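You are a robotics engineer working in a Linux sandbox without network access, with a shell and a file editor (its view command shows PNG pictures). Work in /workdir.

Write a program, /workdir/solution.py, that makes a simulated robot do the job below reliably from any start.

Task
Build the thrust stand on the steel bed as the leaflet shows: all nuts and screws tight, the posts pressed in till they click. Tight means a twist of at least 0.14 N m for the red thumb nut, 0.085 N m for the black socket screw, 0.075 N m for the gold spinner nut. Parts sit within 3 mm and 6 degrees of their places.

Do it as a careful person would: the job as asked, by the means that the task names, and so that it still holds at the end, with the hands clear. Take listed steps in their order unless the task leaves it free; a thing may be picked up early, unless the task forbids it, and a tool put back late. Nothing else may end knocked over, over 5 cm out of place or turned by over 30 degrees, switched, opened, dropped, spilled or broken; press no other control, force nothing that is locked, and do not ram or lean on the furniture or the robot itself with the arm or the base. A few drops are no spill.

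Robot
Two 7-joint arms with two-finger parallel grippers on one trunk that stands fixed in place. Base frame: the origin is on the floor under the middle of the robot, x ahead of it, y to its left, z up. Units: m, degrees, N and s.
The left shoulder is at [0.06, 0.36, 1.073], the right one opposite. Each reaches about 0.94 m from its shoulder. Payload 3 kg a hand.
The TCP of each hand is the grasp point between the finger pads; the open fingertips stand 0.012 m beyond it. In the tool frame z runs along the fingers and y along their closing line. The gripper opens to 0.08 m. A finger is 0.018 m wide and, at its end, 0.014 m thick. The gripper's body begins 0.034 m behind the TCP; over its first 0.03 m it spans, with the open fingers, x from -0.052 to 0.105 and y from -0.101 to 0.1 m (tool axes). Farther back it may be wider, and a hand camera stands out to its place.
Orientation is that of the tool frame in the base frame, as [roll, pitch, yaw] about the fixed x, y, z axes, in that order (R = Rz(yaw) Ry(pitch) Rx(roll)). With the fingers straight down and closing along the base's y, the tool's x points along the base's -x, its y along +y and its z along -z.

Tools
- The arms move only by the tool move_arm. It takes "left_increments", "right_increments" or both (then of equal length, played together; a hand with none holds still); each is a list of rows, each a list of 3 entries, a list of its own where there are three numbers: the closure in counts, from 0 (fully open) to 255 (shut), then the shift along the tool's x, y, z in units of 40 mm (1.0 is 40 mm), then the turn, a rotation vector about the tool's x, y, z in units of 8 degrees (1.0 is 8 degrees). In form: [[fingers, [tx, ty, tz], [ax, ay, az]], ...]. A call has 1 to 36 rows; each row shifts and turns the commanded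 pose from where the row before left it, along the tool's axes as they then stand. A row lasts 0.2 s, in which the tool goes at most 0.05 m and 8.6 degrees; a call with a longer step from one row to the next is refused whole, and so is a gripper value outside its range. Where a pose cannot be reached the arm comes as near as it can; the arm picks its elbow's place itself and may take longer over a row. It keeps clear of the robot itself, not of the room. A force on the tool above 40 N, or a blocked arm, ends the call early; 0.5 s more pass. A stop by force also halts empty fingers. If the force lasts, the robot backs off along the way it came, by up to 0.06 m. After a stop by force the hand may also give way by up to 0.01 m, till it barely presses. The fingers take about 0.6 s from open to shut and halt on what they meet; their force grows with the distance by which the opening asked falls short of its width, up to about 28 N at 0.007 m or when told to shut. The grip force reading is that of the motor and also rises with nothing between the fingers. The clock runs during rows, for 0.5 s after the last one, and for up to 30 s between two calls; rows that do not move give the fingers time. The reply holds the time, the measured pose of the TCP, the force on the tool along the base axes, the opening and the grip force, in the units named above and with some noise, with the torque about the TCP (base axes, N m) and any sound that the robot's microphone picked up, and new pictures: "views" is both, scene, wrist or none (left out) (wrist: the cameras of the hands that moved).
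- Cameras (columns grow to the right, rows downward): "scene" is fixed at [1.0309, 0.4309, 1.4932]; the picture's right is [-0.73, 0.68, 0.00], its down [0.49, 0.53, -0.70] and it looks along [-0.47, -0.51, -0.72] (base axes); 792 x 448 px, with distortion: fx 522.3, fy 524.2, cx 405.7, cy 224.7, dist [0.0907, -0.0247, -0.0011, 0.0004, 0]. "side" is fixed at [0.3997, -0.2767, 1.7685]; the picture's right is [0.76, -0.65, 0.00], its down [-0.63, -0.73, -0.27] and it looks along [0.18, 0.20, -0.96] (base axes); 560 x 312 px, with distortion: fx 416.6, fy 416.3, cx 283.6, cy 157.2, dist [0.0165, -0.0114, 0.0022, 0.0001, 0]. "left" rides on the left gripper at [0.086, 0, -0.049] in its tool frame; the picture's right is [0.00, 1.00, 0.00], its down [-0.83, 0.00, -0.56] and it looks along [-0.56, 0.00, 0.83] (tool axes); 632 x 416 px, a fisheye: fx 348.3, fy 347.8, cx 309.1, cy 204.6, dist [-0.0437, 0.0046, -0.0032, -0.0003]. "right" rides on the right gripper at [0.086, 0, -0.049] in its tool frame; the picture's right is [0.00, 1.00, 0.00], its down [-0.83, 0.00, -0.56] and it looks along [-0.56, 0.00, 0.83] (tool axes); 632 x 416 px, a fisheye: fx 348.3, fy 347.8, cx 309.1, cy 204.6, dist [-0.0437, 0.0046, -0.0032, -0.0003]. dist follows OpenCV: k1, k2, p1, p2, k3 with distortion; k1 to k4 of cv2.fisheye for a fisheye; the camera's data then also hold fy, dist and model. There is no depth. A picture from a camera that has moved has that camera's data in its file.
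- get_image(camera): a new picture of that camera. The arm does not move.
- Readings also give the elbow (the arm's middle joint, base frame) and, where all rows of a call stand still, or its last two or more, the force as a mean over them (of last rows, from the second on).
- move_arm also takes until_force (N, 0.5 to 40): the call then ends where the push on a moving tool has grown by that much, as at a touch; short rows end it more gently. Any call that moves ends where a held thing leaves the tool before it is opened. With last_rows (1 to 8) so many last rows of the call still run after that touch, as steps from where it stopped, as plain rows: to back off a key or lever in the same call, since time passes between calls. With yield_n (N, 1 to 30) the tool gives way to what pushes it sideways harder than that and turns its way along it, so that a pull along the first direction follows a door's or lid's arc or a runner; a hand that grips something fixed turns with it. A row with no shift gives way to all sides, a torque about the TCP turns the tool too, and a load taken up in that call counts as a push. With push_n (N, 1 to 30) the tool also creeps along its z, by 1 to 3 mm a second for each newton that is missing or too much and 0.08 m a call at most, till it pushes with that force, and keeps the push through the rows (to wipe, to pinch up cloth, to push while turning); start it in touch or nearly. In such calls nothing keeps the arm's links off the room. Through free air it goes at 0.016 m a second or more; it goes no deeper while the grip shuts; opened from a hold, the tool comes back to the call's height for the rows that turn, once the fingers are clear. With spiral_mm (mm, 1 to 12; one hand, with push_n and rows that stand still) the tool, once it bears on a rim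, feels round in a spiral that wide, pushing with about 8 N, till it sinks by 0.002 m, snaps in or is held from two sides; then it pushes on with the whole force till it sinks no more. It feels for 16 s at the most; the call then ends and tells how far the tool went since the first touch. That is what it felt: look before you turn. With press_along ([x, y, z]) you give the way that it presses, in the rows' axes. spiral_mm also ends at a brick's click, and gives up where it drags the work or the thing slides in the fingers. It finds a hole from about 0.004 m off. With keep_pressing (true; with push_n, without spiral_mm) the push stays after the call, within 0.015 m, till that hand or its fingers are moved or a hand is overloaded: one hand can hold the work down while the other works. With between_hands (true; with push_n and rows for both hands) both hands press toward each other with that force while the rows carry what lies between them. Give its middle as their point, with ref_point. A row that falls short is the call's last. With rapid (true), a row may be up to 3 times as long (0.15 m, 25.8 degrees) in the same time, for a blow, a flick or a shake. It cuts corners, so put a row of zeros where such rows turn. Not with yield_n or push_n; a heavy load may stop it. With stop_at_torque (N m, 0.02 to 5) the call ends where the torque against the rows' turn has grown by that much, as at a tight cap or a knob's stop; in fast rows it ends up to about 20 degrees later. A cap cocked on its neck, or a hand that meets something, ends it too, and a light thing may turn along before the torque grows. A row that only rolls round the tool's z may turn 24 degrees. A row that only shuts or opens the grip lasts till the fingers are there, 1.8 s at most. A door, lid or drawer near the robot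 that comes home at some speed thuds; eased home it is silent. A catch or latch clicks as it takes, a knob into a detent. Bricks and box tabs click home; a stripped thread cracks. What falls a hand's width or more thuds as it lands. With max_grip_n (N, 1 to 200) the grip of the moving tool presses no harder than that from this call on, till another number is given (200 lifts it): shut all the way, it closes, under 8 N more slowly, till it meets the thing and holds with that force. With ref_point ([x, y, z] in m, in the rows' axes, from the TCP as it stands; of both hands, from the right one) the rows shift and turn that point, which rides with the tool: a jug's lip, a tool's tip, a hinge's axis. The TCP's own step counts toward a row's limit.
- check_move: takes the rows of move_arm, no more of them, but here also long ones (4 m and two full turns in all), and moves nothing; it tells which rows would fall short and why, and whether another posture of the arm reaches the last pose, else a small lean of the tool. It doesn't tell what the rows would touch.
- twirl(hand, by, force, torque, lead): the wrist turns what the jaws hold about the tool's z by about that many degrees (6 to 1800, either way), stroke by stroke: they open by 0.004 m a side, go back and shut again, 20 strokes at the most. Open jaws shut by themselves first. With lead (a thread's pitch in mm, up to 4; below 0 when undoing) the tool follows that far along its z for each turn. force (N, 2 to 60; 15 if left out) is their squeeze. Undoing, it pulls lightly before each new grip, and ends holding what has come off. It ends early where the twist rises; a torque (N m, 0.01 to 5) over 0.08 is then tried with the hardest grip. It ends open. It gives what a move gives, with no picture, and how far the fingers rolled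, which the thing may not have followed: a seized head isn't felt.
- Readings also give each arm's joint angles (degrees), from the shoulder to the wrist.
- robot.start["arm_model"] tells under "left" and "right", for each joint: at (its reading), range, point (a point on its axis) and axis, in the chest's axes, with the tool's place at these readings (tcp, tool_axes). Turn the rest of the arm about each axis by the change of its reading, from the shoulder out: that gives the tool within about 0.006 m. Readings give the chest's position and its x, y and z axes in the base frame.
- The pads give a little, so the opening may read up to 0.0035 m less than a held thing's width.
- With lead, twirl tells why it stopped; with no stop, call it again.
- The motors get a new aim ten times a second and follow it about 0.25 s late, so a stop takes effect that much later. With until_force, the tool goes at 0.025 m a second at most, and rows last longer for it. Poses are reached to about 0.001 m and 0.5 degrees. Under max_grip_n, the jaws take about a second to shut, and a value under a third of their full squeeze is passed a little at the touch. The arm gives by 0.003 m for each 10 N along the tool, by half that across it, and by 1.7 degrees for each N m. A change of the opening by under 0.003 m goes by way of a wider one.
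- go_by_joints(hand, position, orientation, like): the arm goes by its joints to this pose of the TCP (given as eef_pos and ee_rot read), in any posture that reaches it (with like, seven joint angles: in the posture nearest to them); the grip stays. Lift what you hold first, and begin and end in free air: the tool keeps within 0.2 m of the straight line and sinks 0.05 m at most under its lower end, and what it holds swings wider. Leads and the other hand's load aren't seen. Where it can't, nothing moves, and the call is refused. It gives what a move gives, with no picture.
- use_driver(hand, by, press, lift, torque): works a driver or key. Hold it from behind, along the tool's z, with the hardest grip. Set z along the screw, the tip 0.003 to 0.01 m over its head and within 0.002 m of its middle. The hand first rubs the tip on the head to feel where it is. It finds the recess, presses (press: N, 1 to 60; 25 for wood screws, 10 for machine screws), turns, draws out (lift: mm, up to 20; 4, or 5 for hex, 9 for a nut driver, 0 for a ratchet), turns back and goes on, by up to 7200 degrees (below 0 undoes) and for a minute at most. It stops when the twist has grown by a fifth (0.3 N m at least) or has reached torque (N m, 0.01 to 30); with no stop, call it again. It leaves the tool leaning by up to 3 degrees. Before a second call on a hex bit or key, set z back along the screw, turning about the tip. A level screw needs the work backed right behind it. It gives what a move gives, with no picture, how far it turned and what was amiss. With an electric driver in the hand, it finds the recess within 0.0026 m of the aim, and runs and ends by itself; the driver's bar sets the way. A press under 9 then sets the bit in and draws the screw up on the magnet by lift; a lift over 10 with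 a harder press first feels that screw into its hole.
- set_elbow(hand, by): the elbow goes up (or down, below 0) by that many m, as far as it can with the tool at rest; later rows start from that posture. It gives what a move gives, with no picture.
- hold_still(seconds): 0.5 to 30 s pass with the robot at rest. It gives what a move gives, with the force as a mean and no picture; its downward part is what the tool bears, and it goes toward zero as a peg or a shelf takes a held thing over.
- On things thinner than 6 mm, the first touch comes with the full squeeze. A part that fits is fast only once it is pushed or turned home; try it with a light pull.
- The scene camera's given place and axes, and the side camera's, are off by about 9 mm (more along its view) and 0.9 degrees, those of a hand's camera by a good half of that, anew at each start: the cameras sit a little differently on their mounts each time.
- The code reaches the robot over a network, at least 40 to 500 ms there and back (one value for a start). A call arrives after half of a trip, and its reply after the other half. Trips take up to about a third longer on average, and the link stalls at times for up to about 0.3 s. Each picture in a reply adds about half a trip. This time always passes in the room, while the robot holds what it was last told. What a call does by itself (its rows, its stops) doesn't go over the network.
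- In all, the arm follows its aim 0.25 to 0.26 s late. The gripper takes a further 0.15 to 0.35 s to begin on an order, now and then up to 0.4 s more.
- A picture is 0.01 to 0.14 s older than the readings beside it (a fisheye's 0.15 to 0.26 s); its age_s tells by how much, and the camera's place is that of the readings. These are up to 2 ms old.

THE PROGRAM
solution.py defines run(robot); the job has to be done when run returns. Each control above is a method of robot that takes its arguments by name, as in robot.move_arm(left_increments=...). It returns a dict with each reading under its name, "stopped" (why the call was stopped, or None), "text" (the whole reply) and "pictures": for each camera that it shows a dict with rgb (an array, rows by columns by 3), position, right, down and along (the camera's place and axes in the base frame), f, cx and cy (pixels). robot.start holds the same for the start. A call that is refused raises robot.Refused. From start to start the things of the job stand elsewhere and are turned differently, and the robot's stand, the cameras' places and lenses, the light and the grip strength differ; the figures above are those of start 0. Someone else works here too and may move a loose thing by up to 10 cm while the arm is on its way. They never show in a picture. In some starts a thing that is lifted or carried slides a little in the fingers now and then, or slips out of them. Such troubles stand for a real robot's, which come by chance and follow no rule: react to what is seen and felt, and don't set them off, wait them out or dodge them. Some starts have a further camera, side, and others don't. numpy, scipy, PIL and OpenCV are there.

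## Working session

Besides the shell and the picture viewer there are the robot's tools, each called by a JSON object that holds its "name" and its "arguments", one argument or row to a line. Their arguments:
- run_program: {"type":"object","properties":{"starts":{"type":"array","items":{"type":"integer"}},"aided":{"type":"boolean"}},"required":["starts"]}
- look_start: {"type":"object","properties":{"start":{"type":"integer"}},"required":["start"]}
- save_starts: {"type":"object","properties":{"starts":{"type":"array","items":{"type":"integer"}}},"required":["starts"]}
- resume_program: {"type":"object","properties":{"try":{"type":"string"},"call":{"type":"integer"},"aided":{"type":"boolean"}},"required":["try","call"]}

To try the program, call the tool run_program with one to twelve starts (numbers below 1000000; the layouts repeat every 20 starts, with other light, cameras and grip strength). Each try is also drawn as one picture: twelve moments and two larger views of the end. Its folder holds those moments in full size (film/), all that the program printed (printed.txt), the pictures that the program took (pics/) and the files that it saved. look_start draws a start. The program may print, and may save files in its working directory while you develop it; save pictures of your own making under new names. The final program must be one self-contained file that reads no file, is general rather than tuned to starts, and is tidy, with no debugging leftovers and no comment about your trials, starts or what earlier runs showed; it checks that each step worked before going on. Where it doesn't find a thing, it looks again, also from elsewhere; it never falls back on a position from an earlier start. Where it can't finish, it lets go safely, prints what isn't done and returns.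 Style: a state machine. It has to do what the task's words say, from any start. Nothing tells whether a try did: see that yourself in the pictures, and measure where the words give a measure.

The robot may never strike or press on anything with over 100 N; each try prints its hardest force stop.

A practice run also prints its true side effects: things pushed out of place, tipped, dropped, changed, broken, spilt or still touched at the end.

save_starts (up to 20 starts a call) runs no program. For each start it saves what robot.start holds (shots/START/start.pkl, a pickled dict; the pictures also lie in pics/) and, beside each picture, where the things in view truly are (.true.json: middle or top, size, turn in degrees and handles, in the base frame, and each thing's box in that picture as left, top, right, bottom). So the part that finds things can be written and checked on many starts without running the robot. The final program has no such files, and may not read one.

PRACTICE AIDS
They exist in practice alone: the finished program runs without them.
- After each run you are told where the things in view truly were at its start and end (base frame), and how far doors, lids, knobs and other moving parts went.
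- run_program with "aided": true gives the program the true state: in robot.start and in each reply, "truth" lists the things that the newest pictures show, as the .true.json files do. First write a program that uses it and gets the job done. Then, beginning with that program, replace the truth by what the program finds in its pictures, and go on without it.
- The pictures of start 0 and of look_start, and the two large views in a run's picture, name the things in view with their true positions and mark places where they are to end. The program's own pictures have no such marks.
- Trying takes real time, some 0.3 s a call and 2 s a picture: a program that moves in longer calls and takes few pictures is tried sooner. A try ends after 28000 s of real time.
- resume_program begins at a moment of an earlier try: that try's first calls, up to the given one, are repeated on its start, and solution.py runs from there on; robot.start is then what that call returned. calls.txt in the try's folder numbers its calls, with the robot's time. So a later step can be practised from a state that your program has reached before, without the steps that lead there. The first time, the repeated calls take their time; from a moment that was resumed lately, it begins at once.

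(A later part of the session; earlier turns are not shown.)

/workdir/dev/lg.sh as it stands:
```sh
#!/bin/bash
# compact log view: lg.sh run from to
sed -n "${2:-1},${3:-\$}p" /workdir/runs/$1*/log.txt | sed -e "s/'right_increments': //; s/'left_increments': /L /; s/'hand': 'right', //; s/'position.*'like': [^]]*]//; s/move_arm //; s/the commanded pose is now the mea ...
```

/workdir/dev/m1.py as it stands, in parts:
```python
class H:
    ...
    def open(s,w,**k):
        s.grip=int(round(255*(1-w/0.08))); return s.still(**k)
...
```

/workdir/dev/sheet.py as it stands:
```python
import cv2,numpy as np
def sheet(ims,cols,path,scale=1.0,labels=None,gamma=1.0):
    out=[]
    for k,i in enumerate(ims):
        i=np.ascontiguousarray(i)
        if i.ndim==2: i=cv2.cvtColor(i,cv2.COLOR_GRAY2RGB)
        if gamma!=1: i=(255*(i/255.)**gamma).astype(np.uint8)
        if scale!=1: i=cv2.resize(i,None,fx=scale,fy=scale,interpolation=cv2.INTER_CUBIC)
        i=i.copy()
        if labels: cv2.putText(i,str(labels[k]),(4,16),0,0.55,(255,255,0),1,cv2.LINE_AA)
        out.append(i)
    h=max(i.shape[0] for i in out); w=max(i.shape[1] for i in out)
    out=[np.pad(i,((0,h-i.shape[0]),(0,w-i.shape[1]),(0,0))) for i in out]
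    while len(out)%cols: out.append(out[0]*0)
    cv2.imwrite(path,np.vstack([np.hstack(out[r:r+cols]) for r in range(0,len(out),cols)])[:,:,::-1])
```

{"name": "run_program", "arguments": {
  "starts": [0,1,2,3,4,5],
  "aided": true
}}

```text
start 0: the program crashed; ended at 12 s after 10 calls; force stops 0; side effects: none; picture: runs/010_start0/film.png
truly, at the start (base frame, m): brass spacer block middle [0.529, 0.207, 0.746], turned -75.0 degrees; load cell middle [0.584, -0.138, 0.753], turned -59.0 degrees; mounted motor middle [0.581, -0.286, 0.764], turned -44.0 degrees; pink propeller middle [0.778, -0.377, 0.757], turned -78.0 degrees; guard ring middle [0.822, 0.13, 0.748], turned 157.0 degrees; red thumb nut middle [0.617, -0.019, 0.747], turned -48.0 degrees; red thumb nut middle [0.583, 0.076, 0.747], turned 55.0 degrees; black socket screw middle [0.579, -0.375, 0.749], turned -90.0 degrees; black socket screw middle [0.61, -0.385, 0.749], turned -87.0 degrees; guard post middle [0.64, 0.135, 0.784], turned -90.0 degrees; guard post middle [0.64, 0.09, 0.784], turned -90.0 degrees; guard post middle [0.64, 0.045, 0.784], turned -90.0 degrees; gold spinner nut middle [0.703, -0.36, 0.751], turned -129.0 degrees; blue hex driver middle [0.658, -0.427, 0.815], turned -90.0 degrees; boxed receiver middle [0.663, 0.32, 0.748], turned -170.0 degrees; steel bed middle [0.738, -0.145, 0.768], turned -90.0 degrees
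truly, at the end (base frame, m): brass spacer block middle [0.529, 0.207, 0.746], turned -75.0 degrees; load cell middle [0.584, -0.138, 0.753], turned -59.0 degrees; mounted motor middle [0.581, -0.286, 0.764], turned -44.0 degrees; pink propeller middle [0.778, -0.377, 0.757], turned -78.0 degrees; guard ring middle [0.822, 0.13, 0.748], turned 157.0 degrees; red thumb nut middle [0.617, -0.019, 0.747], turned -48.0 degrees; red thumb nut middle [0.583, 0.076, 0.747], turned 55.0 degrees; black socket screw middle [0.579, -0.375, 0.749], turned -90.0 degrees; black socket screw middle [0.61, -0.385, 0.749], turned -87.0 degrees; guard post middle [0.64, 0.135, 0.784], turned -90.0 degrees; guard post middle [0.64, 0.09, 0.784], turned -90.0 degrees; guard post middle [0.64, 0.045, 0.784], turned -90.0 degrees; gold spinner nut middle [0.703, -0.36, 0.751], turned -129.0 degrees; steel bed middle [0.738, -0.145, 0.768], turned -90.0 degrees; blue hex driver middle [0.658, -0.427, 0.815], turned -90.0 degrees; leaflet middle [0.968, -0.232, 0.873], turned -90.0 degrees
T0 21:01:03
hop [-47. -37.  -0. 142.  -0.  75. -47.] [-45.3, -37.6, -1.5, 142.2, -1.1, 75.2, -46.0] (array([-0.3,  0.1,  0. ]), array([ 0.2, -0.1,  0.3]))
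hop [ 11.   4.  -0. 110.   3.  81.  10.] [5.8, 4.2, 5.5, 109.6, 2.5, 81.0, 10.6] (array([ 0.5, -0.2, -0.4]), array([ 0. ,  0.1, -0.1]))
hop [ 1. 33. -0. 88.  1. 85.  1.] [0.2, 32.7, 1.3, 87.2, -0.1, 85.3, 1.3] (array([ 0.1, -0.5,  0.1]), array([-0. ,  0.3,  0.2]))
hop [17. 39.  0. 77.  7. 88. 16.] [16.9, 39.1, 0.7, 76.7, 6.5, 88.0, 15.7] (array([0.3, 0.7, 0.4]), array([-0.3, -0.2,  0.3]))
T1 21:01:22
Traceback (most recent call last):
  File "solution.py", line 300, in run
    A.hop(cam_at([bx+dx,by+dy,z],yaw,tilt)); A.look('survey')
    ~~~~~^^^^^^^^^^^^^^^^^^^^^^^^^^^^^^^^^^
  File "solution.py", line 247, in hop
    rep=s.take(s.r.go_by_joints(hand=s.side,position=goal[:3,3].tolist(),orientation=Rotation.from_matrix(goal[:3,:3]).as_euler('xyz',degrees=True).tolist(),like=np.degrees(q[0]).tolist()))
               ~~~~~~~~~~~~~~~~^^^^^^^^^^^^^^^^^^^^^^^^^^^^^^^^^^^^^^^^^^^^^^^^^^^^^^^^^^^^^^^^^^^^^^^^^^^^^^^^^^^^^^^^^^^^^^^^^^^^^^^^^^^^^^^^^^^^^^^^^^^^^^^^^^^^^^^^^^^^^^^^^^^^^^^^^^^^^
  File "solution.py", line 210, in call
    try: rep=fn(**k)
             ~~^^^^^
Refused: it found no way there; nothing moved

start 1: the program ran to its end; ended at 43 s after 25 calls; force stops 0; side effects: none; picture: runs/010_start1/film.png
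truly, at the start (base frame, m): brass spacer block middle [0.457, 0.052, 0.746], turned 97.0 degrees; load cell middle [0.47, -0.129, 0.753], turned 95.0 degrees; mounted motor middle [0.471, -0.32, 0.764], turned 42.0 degrees; pink propeller middle [0.678, -0.377, 0.757], turned -78.0 degrees; guard ring middle [0.664, 0.164, 0.748], turned 5.0 degrees; red thumb nut middle [0.754, 0.008, 0.747], turned 48.0 degrees; red thumb nut middle [0.632, 0.041, 0.747], turned 24.0 degrees; black socket screw middle [0.517, -0.505, 0.749], turned 45.0 degrees; black socket screw middle [0.771, -0.265, 0.749], turned 125.0 degrees; guard post middle [0.54, 0.135, 0.784], turned -90.0 degrees; guard post middle [0.54, 0.09, 0.784], turned -90.0 degrees; guard post middle [0.54, 0.045, 0.784], turned -90.0 degrees; gold spinner nut middle [0.41, -0.25, 0.751], turned -141.0 degrees; blue hex driver middle [0.558, -0.427, 0.815], turned -90.0 degrees; boxed receiver middle [0.563, 0.32, 0.748], turned -170.0 degrees; steel bed middle [0.638, -0.145, 0.768], turned -90.0 degrees
truly, at the end (base frame, m): brass spacer block middle [0.457, 0.052, 0.746], turned 97.0 degrees; load cell middle [0.47, -0.129, 0.753], turned 95.0 degrees; mounted motor middle [0.471, -0.32, 0.764], turned 42.0 degrees; pink propeller middle [0.678, -0.377, 0.757], turned -78.0 degrees; guard ring middle [0.664, 0.164, 0.748], turned 5.0 degrees; red thumb nut middle [0.754, 0.008, 0.747], turned 48.0 degrees; red thumb nut middle [0.632, 0.041, 0.747], turned 24.0 degrees; black socket screw middle [0.517, -0.505, 0.749], turned 45.0 degrees; black socket screw middle [0.771, -0.265, 0.749], turned 125.0 degrees; guard post middle [0.54, 0.135, 0.784], turned -90.0 degrees; guard post middle [0.54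, 0.09, 0.784], turned -90.0 degrees; guard post middle [0.54, 0.045, 0.784], turned -90.0 degrees; gold spinner nut middle [0.41, -0.25, 0.751], turned -141.0 degrees; steel bed middle [0.638, -0.145, 0.768], turned -90.0 degrees; blue hex driver middle [0.558, -0.427, 0.815], turned -90.0 degrees; leaflet middle [0.896, -0.155, 0.873], turned -90.0 degrees
truly, parts that move: teal mailer front wall turns from 90 (shut) to 0 (open) degrees: 0 at the start, 0 to 0 on the way, 0 at the end; teal mailer right inner wall turns from 90 (shut) to 0 (open) degrees: -0 at the start, -0 to -0 on the way, -0 at the end
T0 21:00:32
hop [-47. -37.   0. 142.   0.  75. -47.] [-45.4, -37.5, -1.7, 142.2, -0.8, 75.3, -46.6] (array([-0.3,  0. , -0.5]), array([-0.1, -0.2, -0.2]))
hop [ 11.   4.  -0. 110.   3.  81.  10.] [3.8, 4.0, 7.4, 110.0, 2.4, 80.7, 10.4] (array([-0.3, -1. , -0.4]), array([ 0.1, -0.1,  0.2]))
hop [  1.  16.   0. 114.   1.  75.   1.] [-1.3, 15.8, 2.8, 113.8, 0.3, 75.6, 1.6] (array([0.3, 0. , 0.3]), array([ 0.3,  0.1, -0.2]))
hop [ 20.  22.   0. 105.   9.  77.  16.] [20.6, 21.6, -0.4, 105.2, 8.7, 76.8, 16.6] (array([ 0.3,  0.6, -0.3]), array([-0.1, -0.1, -0.2]))
hop [36. 41.  0. 74. 15. 86. 33.] [35.6, 41.0, 1.1, 74.4, 14.0, 85.1, 33.0] (array([ 0.1, -0. , -0.1]), array([ 0.1, -0.2, -0.1]))
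hop [32. 52.  0. 50.  5. 87. 31.] [33.5, 51.6, -2.5, 50.6, 7.2, 86.2, 30.8] (array([-0.7, -0.3,  0.4]), array([ 0. , -0.2,  0. ]))
hop [ 1. 23.  0. 97.  0. 69.  1.] [2.5, 23.1, -1.4, 97.6, 0.8, 69.2, 1.2] (array([-1. , -0.5,  0.4]), array([-0.1, -0.2, -0.4]))
hop [ 21.  24.  -0. 118.  -0.  38.  21.] [20.8, 24.1, 0.4, 118.3, -0.6, 37.7, 21.6] (array([ 0.2, -1. ,  0.2]), array([-0.2, -0.1, -0. ]))
hop [ 18.  26.  -0. 115.  -0.  39. -72.] [16.7, 26.4, 1.4, 114.5, -1.0, 39.3, -71.2] (array([ 0.1, -0.3, -0.2]), array([-0.1,  0.1, -0.1]))
hop [ 23.  29.  -0. 110.  -0.  41. 113.] [23.3, 28.8, -0.8, 110.3, 0.4, 41.0, 112.2] (array([ 0.2, -0.3, -0.1]), array([-0.1, -0. ,  0.1]))
hop [17. 51.  0. 69.  8. 89. 14.] [16.1, 51.1, 0.8, 69.0, 7.9, 88.8, 14.5] (array([-0.2, -0.8, -0. ]), array([ 0.3,  0. , -0.1]))
hop [ 21.  20.  -0. 133. -22.  14.  42.] [21.8, 19.7, -0.7, 133.0, -21.0, 14.1, 40.8] (array([-0.3, -0.7,  0.6]), array([0.1, 0. , 0.1]))
T1 21:01:35

start 2: the program ran to its end; ended at 41 s after 25 calls; force stops 0; side effects: none; picture: runs/010_start2/film.png
truly, at the start (base frame, m): brass spacer block middle [0.502, -0.104, 0.746], turned -23.0 degrees; load cell middle [0.44, -0.326, 0.753], turned -78.0 degrees; mounted motor middle [0.612, -0.427, 0.764], turned 99.0 degrees; pink propeller middle [0.678, -0.477, 0.757], turned -78.0 degrees; guard ring middle [0.679, 0.019, 0.748], turned 145.0 degrees; red thumb nut middle [0.435, 0.085, 0.747], turned -79.0 degrees; red thumb nut middle [0.454, 0.022, 0.747], turned 8.0 degrees; black socket screw middle [0.756, -0.514, 0.749], turned -147.0 degrees; black socket screw middle [0.747, -0.129, 0.749], turned -96.0 degrees; guard post middle [0.54, 0.035, 0.784], turned -90.0 degrees;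 guard post middle [0.54, -0.01, 0.784], turned -90.0 degrees; guard post middle [0.54, -0.055, 0.784], turned -90.0 degrees; gold spinner nut middle [0.526, -0.366, 0.751], turned 128.0 degrees; blue hex driver middle [0.558, -0.527, 0.815], turned -90.0 degrees; boxed receiver middle [0.563, 0.22, 0.748], turned -170.0 degrees; steel bed middle [0.638, -0.244, 0.768], turned -90.0 degrees
truly, at the end (base frame, m): brass spacer block middle [0.502, -0.104, 0.746], turned -23.0 degrees; load cell middle [0.44, -0.326, 0.753], turned -78.0 degrees; mounted motor middle [0.612, -0.427, 0.764], turned 99.0 degrees; pink propeller middle [0.678, -0.477, 0.757], turned -78.0 degrees; guard ring middle [0.679, 0.019, 0.748], turned 145.0 degrees; red thumb nut middle [0.435, 0.085, 0.747], turned -79.0 degrees; red thumb nut middle [0.454, 0.022, 0.747], turned 8.0 degrees; black socket screw middle [0.756, -0.514, 0.749], turned -147.0 degrees; black socket screw middle [0.747, -0.129, 0.749], turned -96.0 degrees; guard post middle [0.54, 0.035, 0.784], turned -90.0 degrees; guard post middle [0.54, -0.01, 0.784], turned -90.0 degrees; guard post middle [0.54, -0.055, 0.784], turned -90.0 degrees; gold spinner nut middle [0.526, -0.366, 0.751], turned 128.0 degrees; steel bed middle [0.638, -0.244, 0.768], turned -90.0 degrees; blue hex driver middle [0.558, -0.527, 0.815], turned -90.0 degrees; leaflet middle [0.922, -0.267, 0.873], turned -96.0 degrees
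truly, parts that move: teal mailer left front ear turns from 90 (shut) to 0 (open) degrees: -0 at the start, -0 to -0 on the way, -0 at the end; teal mailer right inner wall turns from 90 (shut) to 0 (open) degrees: -0 at the start, -0 to -0 on the way, -0 at the end
T0 21:00:28
hop [-47. -37.  -0. 142.   0.  75. -47.] [-45.5, -37.5, -1.5, 142.1, -1.0, 75.3, -46.5] (array([-0.7,  0.4,  0. ]), array([ 0.1, -0. , -0.1]))
hop [ 11.   4.  -0. 110.   3.  81.  10.] [5.2, 4.3, 6.2, 109.5, 2.2, 81.3, 10.9] (array([ 0.2,  0.6, -0.2]), array([-0.4,  0.3,  0. ]))
hop [ -8.  17.  -0. 113.  -4.  76.  -7.] [-5.4, 16.6, -2.7, 112.5, -2.9, 75.8, -6.9] (array([0.4, 1.3, 0.7]), array([-0.2,  0.1,  0.1]))
hop [ 11.  17.   0. 111.   5.  76.   9.] [10.9, 17.4, 0.3, 111.3, 4.6, 76.0, 9.0] (array([ 0.1, -1.5,  0.2]), array([-0.1,  0.1,  0. ]))
hop [30. 30.  0. 92. 12. 80. 25.] [29.4, 30.4, 0.5, 91.6, 12.0, 80.3, 25.7] (array([0.2, 0.7, 0.2]), array([-0.2,  0. , -0.1]))
hop [26. 38.  0. 74.  4. 77. 24.] [25.5, 37.8, 0.2, 74.2, 4.2, 77.1, 24.3] (array([ 0.7, -0. , -0. ]), array([-0.1,  0.1,  0.1]))
hop [-7. 24. -0. 96. -1. 70. -7.] [-6.7, 24.2, -0.7, 95.9, -1.0, 69.7, -7.1] (array([-0.5, -0.7, -0.3]), array([0.1, 0. , 0.1]))
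hop [ 12.  20.  -0. 124.  -0.  35.  12.] [10.8, 20.4, 1.2, 124.4, -1.0, 35.4, 12.8] (array([-0.3,  0.6,  0.7]), array([-0.2,  0.1, -0.2]))
hop [  9.  23.  -0. 120.  -0.  37. -81.] [6.6, 23.1, 2.3, 119.9, -1.6, 37.1, -80.1] (array([-0.4, -0.3,  0.5]), array([-0. ,  0.1,  0. ]))
hop [ 14.  25.  -0. 118.  -0.  38. 104.] [14.2, 24.4, -0.4, 117.7, 0.3, 37.6, 103.7] (array([0. , 0.2, 0.2]), array([ 0.1, -0.2, -0.1]))
hop [ 9. 46.  0. 77.  5. 86.  8.] [9.5, 46.3, -0.3, 77.3, 4.6, 86.1, 7.6] (array([0.2, 0.3, 0.2]), array([-0.2,  0.1,  0.1]))
hop [ 11.  16.   0. 139. -17.  10.  27.] [11.1, 16.5, -0.2, 139.4, -17.0, 9.7, 27.4] (array([0.1, 0.3, 0. ]), array([-0. , -0.1,  0. ]))
T1 21:01:33

start 3: the program crashed; ended at 18 s after 12 calls; force stops 0; side effects: none; picture: runs/010_start3/film.png
truly, at the start (base frame, m): brass spacer block middle [0.497, -0.118, 0.746], turned -100.0 degrees; load cell middle [0.533, -0.266, 0.753], turned -89.0 degrees; mounted motor middle [0.503, -0.46, 0.764], turned 95.0 degrees; pink propeller middle [0.728, -0.427, 0.757], turned -78.0 degrees; guard ring middle [0.739, 0.103, 0.748], turned -21.0 degrees; red thumb nut middle [0.525, 0.035, 0.747], turned -84.0 degrees; red thumb nut middle [0.601, 0.166, 0.747], turned -74.0 degrees; black socket screw middle [0.527, -0.05, 0.749], turned 43.0 degrees; black socket screw middle [0.458, -0.364, 0.749], turned -142.0 degrees; guard post middle [0.59, 0.085, 0.784], turned -90.0 degrees; guard post middle [0.59, 0.04, 0.784], turned -90.0 degrees; guard post middle [0.59, -0.005, 0.784], turned -90.0 degrees; gold spinner nut middle [0.466, -0.233, 0.751], turned 28.0 degrees; blue hex driver middle [0.608, -0.477, 0.815], turned -90.0 degrees; boxed receiver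 middle [0.613, 0.27, 0.748], turned -170.0 degrees; steel bed middle [0.688, -0.195, 0.768], turned -90.0 degrees
truly, at the end (base frame, m): brass spacer block middle [0.497, -0.118, 0.746], turned -100.0 degrees; load cell middle [0.533, -0.266, 0.753], turned -89.0 degrees; mounted motor middle [0.503, -0.46, 0.764], turned 95.0 degrees; pink propeller middle [0.728, -0.427, 0.757], turned -78.0 degrees; guard ring middle [0.739, 0.103, 0.748], turned -21.0 degrees; red thumb nut middle [0.525, 0.035, 0.747], turned -84.0 degrees; red thumb nut middle [0.601, 0.166, 0.747], turned -74.0 degrees; black socket screw middle [0.527, -0.05, 0.749], turned 43.0 degrees; black socket screw middle [0.458, -0.364, 0.749], turned -142.0 degrees; guard post middle [0.59, 0.085, 0.784], turned -90.0 degrees; guard post middle [0.59, 0.04, 0.784], turned -90.0 degrees; guard post middle [0.59, -0.005, 0.784], turned -90.0 degrees; gold spinner nut middle [0.466, -0.233, 0.751], turned 28.0 degrees; steel bed middle [0.688, -0.195, 0.768], turned -90.0 degrees; boxed receiver middle [0.613, 0.27, 0.748], turned -170.0 degrees; teal mailer right inner wall middle [0.581, 0.365, 0.741], turned to -0.0 degrees (shut 90.0, open 0.0)
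truly, parts that move: teal mailer right inner wall turns from 90 (shut) to 0 (open) degrees: -0 at the start, -0 to -0 on the way, -0 at the end
T0 21:01:08
hop [-47. -37.   0. 142.  -0.  75. -47.] [-45.5, -37.4, -1.6, 142.1, -0.8, 75.3, -46.5] (array([-0.2,  0.1, -0.1]), array([-0.2, -0.2, -0. ]))
hop [ 11.   4.  -0. 110.   3.  81.  10.] [5.2, 4.0, 6.1, 109.8, 2.4, 80.7, 10.8] (array([ 0.1, -0.3, -0. ]), array([-0.2, -0.2, -0.1]))
hop [ -3.  24.  -0. 102.  -1.  80.  -3.] [-2.9, 23.7, -0.3, 101.7, -1.3, 79.5, -2.9] (array([-0.1,  0.5,  0.1]), array([ 0.1, -0.1,  0.2]))
hop [15. 27.  0. 96.  6. 81. 12.] [14.6, 27.2, 0.0, 96.4, 6.0, 80.7, 12.2] (array([-0.1,  0.6, -0.4]), array([-0.1, -0. ,  0.2]))
hop [31. 45.  0. 68. 13. 89. 28.] [30.2, 44.7, 1.2, 67.7, 11.8, 89.2, 28.8] (array([-0.2,  1.1,  0.6]), array([ 0. , -0.1,  0.1]))
T1 21:01:34
Traceback (most recent call last):
  File "solution.py", line 300, in run
    A.hop(cam_at([bx+dx,by+dy,z],yaw,tilt)); A.look('survey')
    ~~~~~^^^^^^^^^^^^^^^^^^^^^^^^^^^^^^^^^^
  File "solution.py", line 247, in hop
    rep=s.take(s.r.go_by_joints(hand=s.side,position=goal[:3,3].tolist(),orientation=Rotation.from_matrix(goal[:3,:3]).as_euler('xyz',degrees=True).tolist(),like=np.degrees(q[0]).tolist()))
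               ~~~~~~~~~~~~~~~~^^^^^^^^^^^^^^^^^^^^^^^^^^^^^^^^^^^^^^^^^^^^^^^^^^^^^^^^^^^^^^^^^^^^^^^^^^^^^^^^^^^^^^^^^^^^^^^^^^^^^^^^^^^^^^^^^^^^^^^^^^^^^^^^^^^^^^^^^^^^^^^^^^^^^^^^^^^^^
  File "solution.py", line 210, in call
    try: rep=fn(**k)
             ~~^^^^^
Refused: it found no way there; nothing moved

start 4: the program crashed; ended at 0 s after 0 calls; force stops 0; side effects: none; picture: runs/010_start4/film.png
truly, at the start (base frame, m): brass spacer block middle [0.55, 0.114, 0.746], turned -76.0 degrees; load cell middle [0.506, -0.199, 0.753], turned -104.0 degrees; mounted motor middle [0.473, -0.511, 0.764], turned 62.0 degrees; pink propeller middle [0.728, -0.477, 0.757], turned -78.0 degrees; guard ring middle [0.783, 0.073, 0.748], turned -10.0 degrees; red thumb nut middle [0.658, -0.061, 0.747], turned 138.0 degrees; red thumb nut middle [0.502, 0.01, 0.747], turned 121.0 degrees; black socket screw middle [0.677, -0.443, 0.749], turned -141.0 degrees; black socket screw middle [0.797, -0.528, 0.749], turned -6.0 degrees; guard post middle [0.59, 0.035, 0.784], turned -90.0 degrees; guard post middle [0.59, -0.01, 0.784], turned -90.0 degrees; guard post middle [0.59, -0.055, 0.784], turned -90.0 degrees; gold spinner nut middle [0.557, -0.33, 0.751], turned 96.0 degrees; blue hex driver middle [0.608, -0.527, 0.815], turned -90.0 degrees; boxed receiver middle [0.613, 0.22, 0.748], turned -170.0 degrees; teal mailer right inner wall middle [0.581, 0.315, 0.741], turned to -0.0 degrees (shut 90.0, open 0.0)
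truly, at the end (base frame, m): brass spacer block middle [0.55, 0.114, 0.746], turned -76.0 degrees; load cell middle [0.506, -0.199, 0.753], turned -104.0 degrees; mounted motor middle [0.473, -0.511, 0.764], turned 62.0 degrees; pink propeller middle [0.728, -0.477, 0.757], turned -78.0 degrees; guard ring middle [0.783, 0.073, 0.748], turned -10.0 degrees; red thumb nut middle [0.658, -0.061, 0.747], turned 138.0 degrees; red thumb nut middle [0.502, 0.01, 0.747], turned 121.0 degrees; black socket screw middle [0.677, -0.443, 0.749], turned -141.0 degrees; black socket screw middle [0.797, -0.528, 0.749], turned -6.0 degrees; guard post middle [0.59, 0.035, 0.784], turned -90.0 degrees; guard post middle [0.59, -0.01, 0.784], turned -90.0 degrees; guard post middle [0.59, -0.055, 0.784], turned -90.0 degrees; gold spinner nut middle [0.557, -0.33, 0.751], turned 96.0 degrees; blue hex driver middle [0.608, -0.527, 0.815], turned -90.0 degrees; boxed receiver middle [0.613, 0.22, 0.748], turned -170.0 degrees; teal mailer right inner wall middle [0.581, 0.315, 0.741], turned to -0.0 degrees (shut 90.0, open 0.0)
truly, parts that move: teal mailer right inner wall turns from 90 (shut) to 0 (open) degrees: -0 at the start, -0 to -0 on the way, -0 at the end
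T0 21:00:32
T1 21:00:32
Traceback (most recent call last):
  File "solution.py", line 291, in run
    bed=[t for t in robot.start['truth'] if t['name']=='steel bed'][0]['centre']
        ~~~~~~~~~~~~~~~~~~~~~~~~~~~~~~~~~~~~~~~~~~~~~~~~~~~~~~~~~~~^^^
IndexError: list index out of range

start 5: the program ran to its end; ended at 45 s after 25 calls; force stops 0; side effects: none; picture: runs/010_start5/film.png
truly, at the start (base frame, m): brass spacer block middle [0.555, 0.032, 0.746], turned -121.0 degrees; load cell middle [0.441, -0.157, 0.753], turned 73.0 degrees; mounted motor middle [0.45, -0.489, 0.764], turned -160.0 degrees; pink propeller middle [0.628, -0.377, 0.757], turned -78.0 degrees; guard ring middle [0.768, 0.138, 0.748], turned -116.0 degrees; red thumb nut middle [0.392, -0.298, 0.747], turned 21.0 degrees; red thumb nut middle [0.388, 0.097, 0.747], turned -21.0 degrees; black socket screw middle [0.419, -0.422, 0.749], turned 37.0 degrees; black socket screw middle [0.701, -0.235, 0.749], turned 18.0 degrees; guard post middle [0.49, 0.135, 0.784], turned -90.0 degrees; guard post middle [0.49, 0.09, 0.784], turned -90.0 degrees; guard post middle [0.49, 0.045, 0.784], turned -90.0 degrees; gold spinner nut middle [0.376, -0.234, 0.751], turned -143.0 degrees; blue hex driver middle [0.508, -0.427, 0.815], turned -90.0 degrees; steel bed middle [0.588, -0.145, 0.768], turned -90.0 degrees; boxed receiver middle [0.513, 0.32, 0.748], turned -170.0 degrees
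truly, at the end (base frame, m): brass spacer block middle [0.555, 0.032, 0.746], turned -121.0 degrees; load cell middle [0.441, -0.157, 0.753], turned 73.0 degrees; mounted motor middle [0.45, -0.489, 0.764], turned -160.0 degrees; pink propeller middle [0.628, -0.377, 0.757], turned -78.0 degrees; guard ring middle [0.768, 0.138, 0.748], turned -116.0 degrees; red thumb nut middle [0.392, -0.298, 0.747], turned 21.0 degrees; red thumb nut middle [0.388, 0.097, 0.747], turned -21.0 degrees; black socket screw middle [0.419, -0.422, 0.749], turned 37.0 degrees; black socket screw middle [0.701, -0.235, 0.749], turned 18.0 degrees; guard post middle [0.49, 0.135, 0.784], turned -90.0 degrees; guard post middle [0.49, 0.09, 0.784], turned -90.0 degrees; guard post middle [0.49, 0.045, 0.784], turned -90.0 degrees; gold spinner nut middle [0.376, -0.234, 0.751], turned -143.0 degrees; steel bed middle [0.588, -0.145, 0.768], turned -90.0 degrees; blue hex driver middle [0.508, -0.427, 0.815], turned -90.0 degrees; leaflet middle [0.887, -0.217, 0.873], turned -80.0 degrees
truly, parts that move: teal mailer right inner wall turns from 90 (shut) to 0 (open) degrees: -0 at the start, -0 to -0 on the way, -0 at the end
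T0 21:00:32
hop [-47. -37.   0. 142.  -0.  75. -47.] [-45.2, -37.4, -1.7, 142.0, -1.0, 75.4, -46.3] (array([0. , 0.4, 0. ]), array([0. , 0. , 0.1]))
hop [ 11.   4.  -0. 110.   3.  81.  10.] [5.7, 4.0, 5.6, 109.9, 2.6, 80.6, 10.4] (array([0. , 0.3, 0.1]), array([ 0.1, -0.2,  0.2]))
hop [  2.   8.   0. 125.   1.  72.   1.] [0.6, 8.0, 1.1, 124.8, 0.7, 72.1, 1.0] (array([0.5, 0.5, 0.2]), array([ 0.3, -0.1,  0.3]))
hop [ 22.  14.   0. 116.  10.  73.  17.] [21.5, 14.0, 0.5, 116.6, 9.4, 72.7, 17.4] (array([-0.1,  0. ,  0.1]), array([ 0.1, -0.3,  0.1]))
hop [39. 33. -0. 88. 16. 80. 33.] [37.9, 32.8, 1.4, 88.0, 14.9, 79.2, 34.0] (array([ 0.3, -0. , -0. ]), array([-0. , -0.2, -0.1]))
hop [34. 39.  0. 72.  6. 77. 33.] [34.2, 38.9, 0.2, 72.5, 5.9, 76.8, 32.6] (array([-0.7,  0.1, -0.1]), array([ 0.2,  0.1, -0. ]))
hop [  1.  15.   0. 110.   0.  65.   1.] [1.6, 15.0, -0.1, 109.7, 0.2, 65.4, 1.5] (array([0.3, 0.3, 0.2]), array([-0.2,  0.1, -0.1]))
hop [ 23.  18.   0. 128.   0.  34.  23.] [23.6, 18.0, -0.4, 128.3, 0.1, 33.7, 23.3] (array([-0.1,  0.8,  0.3]), array([ 0. ,  0. , -0.1]))
hop [ 20.  20.   0. 125.   0.  35. -70.] [17.6, 20.0, 2.0, 125.2, -1.2, 34.8, -69.5] (array([ 0.1, -0.3,  0.2]), array([-0. , -0.1,  0. ]))
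hop [ 25.  23.   0. 121.   0.  37. 115.] [25.0, 22.6, -0.5, 120.7, 0.3, 37.0, 114.1] (array([ 0.2, -0.1,  0.4]), array([-0.1,  0.2,  0.3]))
hop [18. 41. -0. 87.  9. 81. 14.] [17.1, 41.3, 1.2, 86.5, 8.4, 81.2, 14.5] (array([ 0. , -0.4,  0.2]), array([0.2, 0.2, 0.2]))
hop [ 22.  15.   0. 141. -29.  12.  50.] [23.8, 14.6, -1.5, 141.1, -27.5, 11.7, 48.7] (array([-0.1, -0.4,  0.5]), array([-0.2, -0. ,  0. ]))
T1 21:01:39
```

```bash
cd /workdir/dev; python3 -c "
import pickle,numpy as np
from sheet import sheet
L=pickle.load(open('../runs/010_start1/log.pkl','rb'))
sheet([l['pic']['rgb'] for l in L[:9]],3,'../v/a.png')
"
```

```text
(no output)
```

View /workdir/v/a.png

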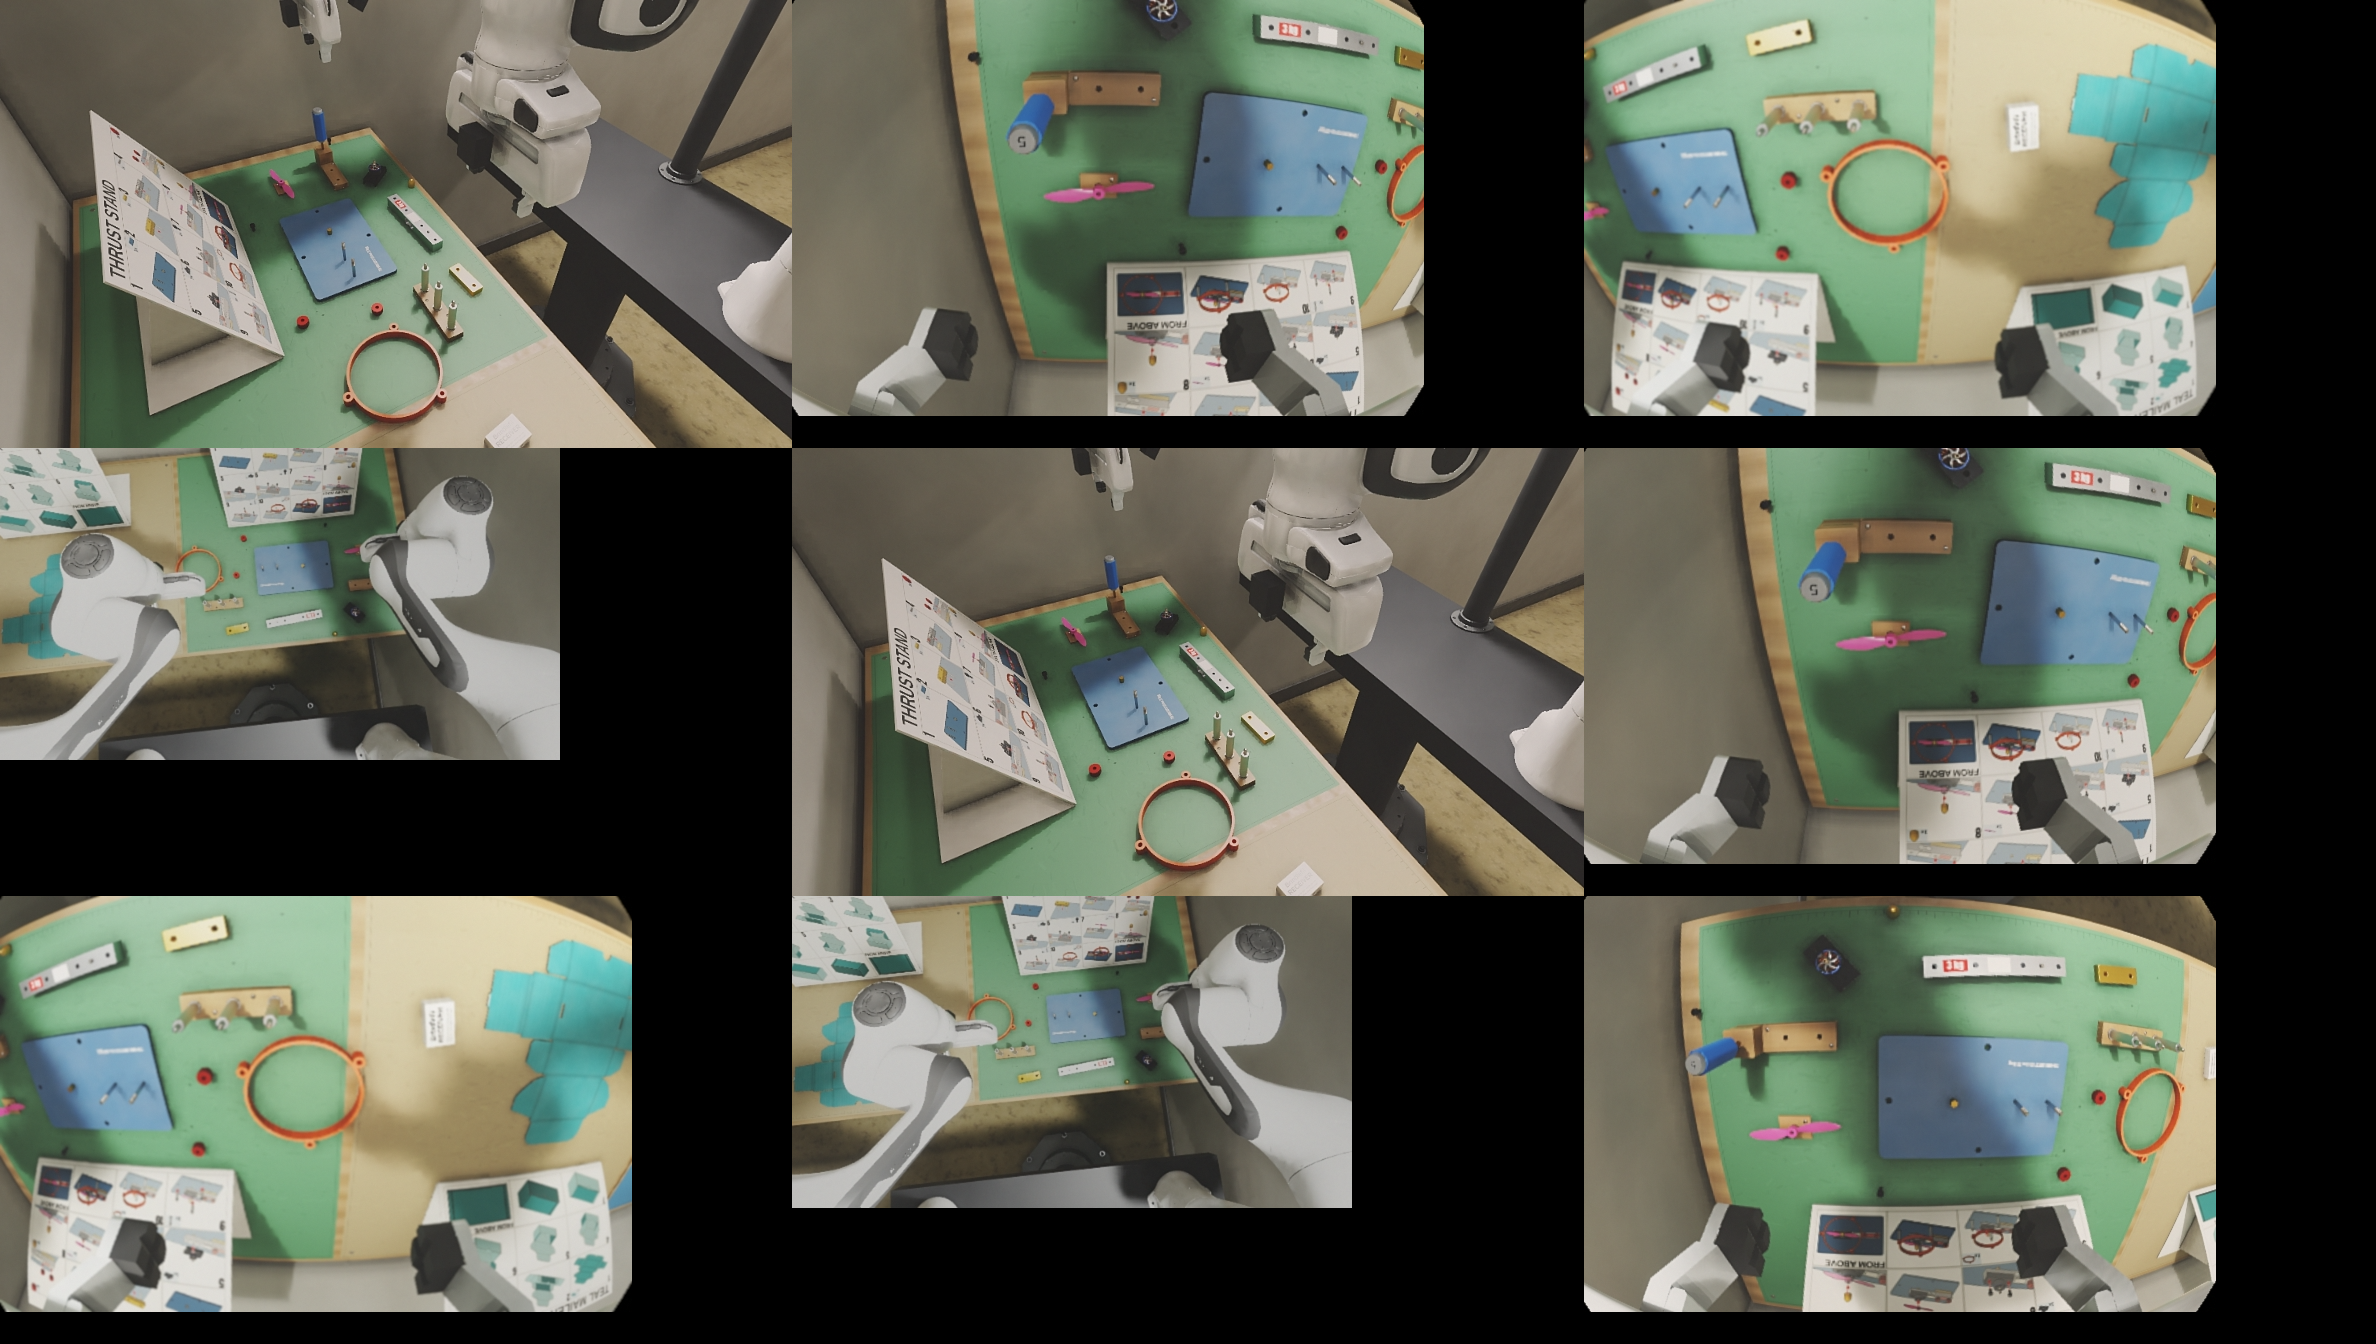

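```bash
cd /workdir; python3 -c "
import json,glob
seen={}
for f in glob.glob('shots/11/pics/*.true.json'):
    for t in json.load(open(f)): seen[(t['name'],tuple(t['centre']))]=t
for k,t in sorted(seen.items()):
    if 'mailer' not in k[0]: print({a:b for a,b in t.items() if a not in('box',)})
" 2>&1 | cut -c1-260; dev/lg.sh 007 8 50 250 | grep -i "until\|spiral"
```

```text
Traceback (most recent call last):
  File "<string>", line 5, in <module>
    for t in json.load(open(f)): seen[(t['name'],tuple(t['centre']))]=t
                                       ~^^^^^^^^
TypeError: string indices must be integers, not 'str'
#23 [26] {2 rows g255,until_force: 3} t27.7 p[0.5385,-0.0692,0.7651] r[180.0,-0.1,-90.3] F[-0.5,0.4,0.5] M[-0.03,-0.02,0.08] w0.0236 gf34.1 STOP stopped in row 2 (right hand): the force on the tool changed by as much as was asked; the commanded pose 
#48 [62] {2 rows g255,until_force: 3} t58.2 p[0.5378,-0.1217,0.7788] r[-179.9,-0.2,89.9] F[0.4,0.7,-1.7] M[0.0,0.0,-0.01] w0.0240 gf33.8 STOP stopped in row 2 (right hand): the force on the tool changed by as much as was asked; the commanded pose now
```

```bash
cd /workdir; python3 -c "
import pickle
s=pickle.load(open('runs/007_start11/log.pkl','rb'))
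seen={}
for l in s[:4]:
  for t in l['truth'] or []: seen[(t['name'],tuple(t['centre']))]=t
for k,t in sorted(seen.items()):
    if 'mailer' not in k[0]: print(t['name'],t['centre'],t['yaw'],t['tilt'],t['foot_top_z'],t['size'])
print(t)
" 2>&1 | cut -c1-360
```

```text
black socket screw [0.409, -0.34, 0.749] 85.0 0 [0.74, 0.758] [0.01, 0.01, 0.018]
black socket screw [0.515, -0.422, 0.749] -112.0 0 [0.74, 0.758] [0.01, 0.01, 0.018]
blue hex driver [0.458, -0.427, 0.815] -90.0 0 [0.744, 0.887] [0.026, 0.023, 0.143]
brass spacer block [0.396, -0.057, 0.746] -111.0 0 [0.74, 0.752] [0.071, 0.024, 0.012]
gold spinner nut [0.63, -0.32, 0.751] 87.0 0 [0.74, 0.762] [0.016, 0.016, 0.022]
guard post [0.44, 0.045, 0.784] -90.0 0 [0.746, 0.822] [0.016, 0.016, 0.076]
guard post [0.44, 0.09, 0.784] -90.0 0 [0.746, 0.822] [0.016, 0.016, 0.076]
guard post [0.44, 0.135, 0.784] -90.0 0 [0.746, 0.822] [0.016, 0.016, 0.076]
guard ring [0.573, 0.118, 0.748] 16.0 0 [0.74, 0.756] [0.16, 0.152, 0.016]
leaflet [0.791, -0.228, 0.873] -94.0 0 [0.74, 1.005] [0.42, 0.193, 0.265]
load cell [0.33, -0.17, 0.753] 81.0 0 [0.74, 0.767] [0.175, 0.024, 0.026]
mounted motor [0.342, -0.37, 0.764] -121.0 0 [0.74, 0.788] [0.066, 0.032, 0.048]
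pink propeller [0.578, -0.377, 0.757] -78.0 0 [0.753, 0.762] [0.127, 0.018, 0.009]
red thumb nut [0.381, 0.057, 0.747] 19.0 0 [0.74, 0.754] [0.02, 0.02, 0.014]
red thumb nut [0.423, -0.182, 0.747] -84.0 0 [0.74, 0.754] [0.02, 0.02, 0.014]
steel bed [0.538, -0.145, 0.768] -90.0 0 [0.74, 0.796] [0.243, 0.16, 0.056]
{'name': 'steel bed', 'centre': [0.538, -0.145, 0.768], 'size': [0.243, 0.16, 0.056], 'yaw': -90.0, 'tilt': 0, 'foot_top_z': [0.74, 0.796]}
```

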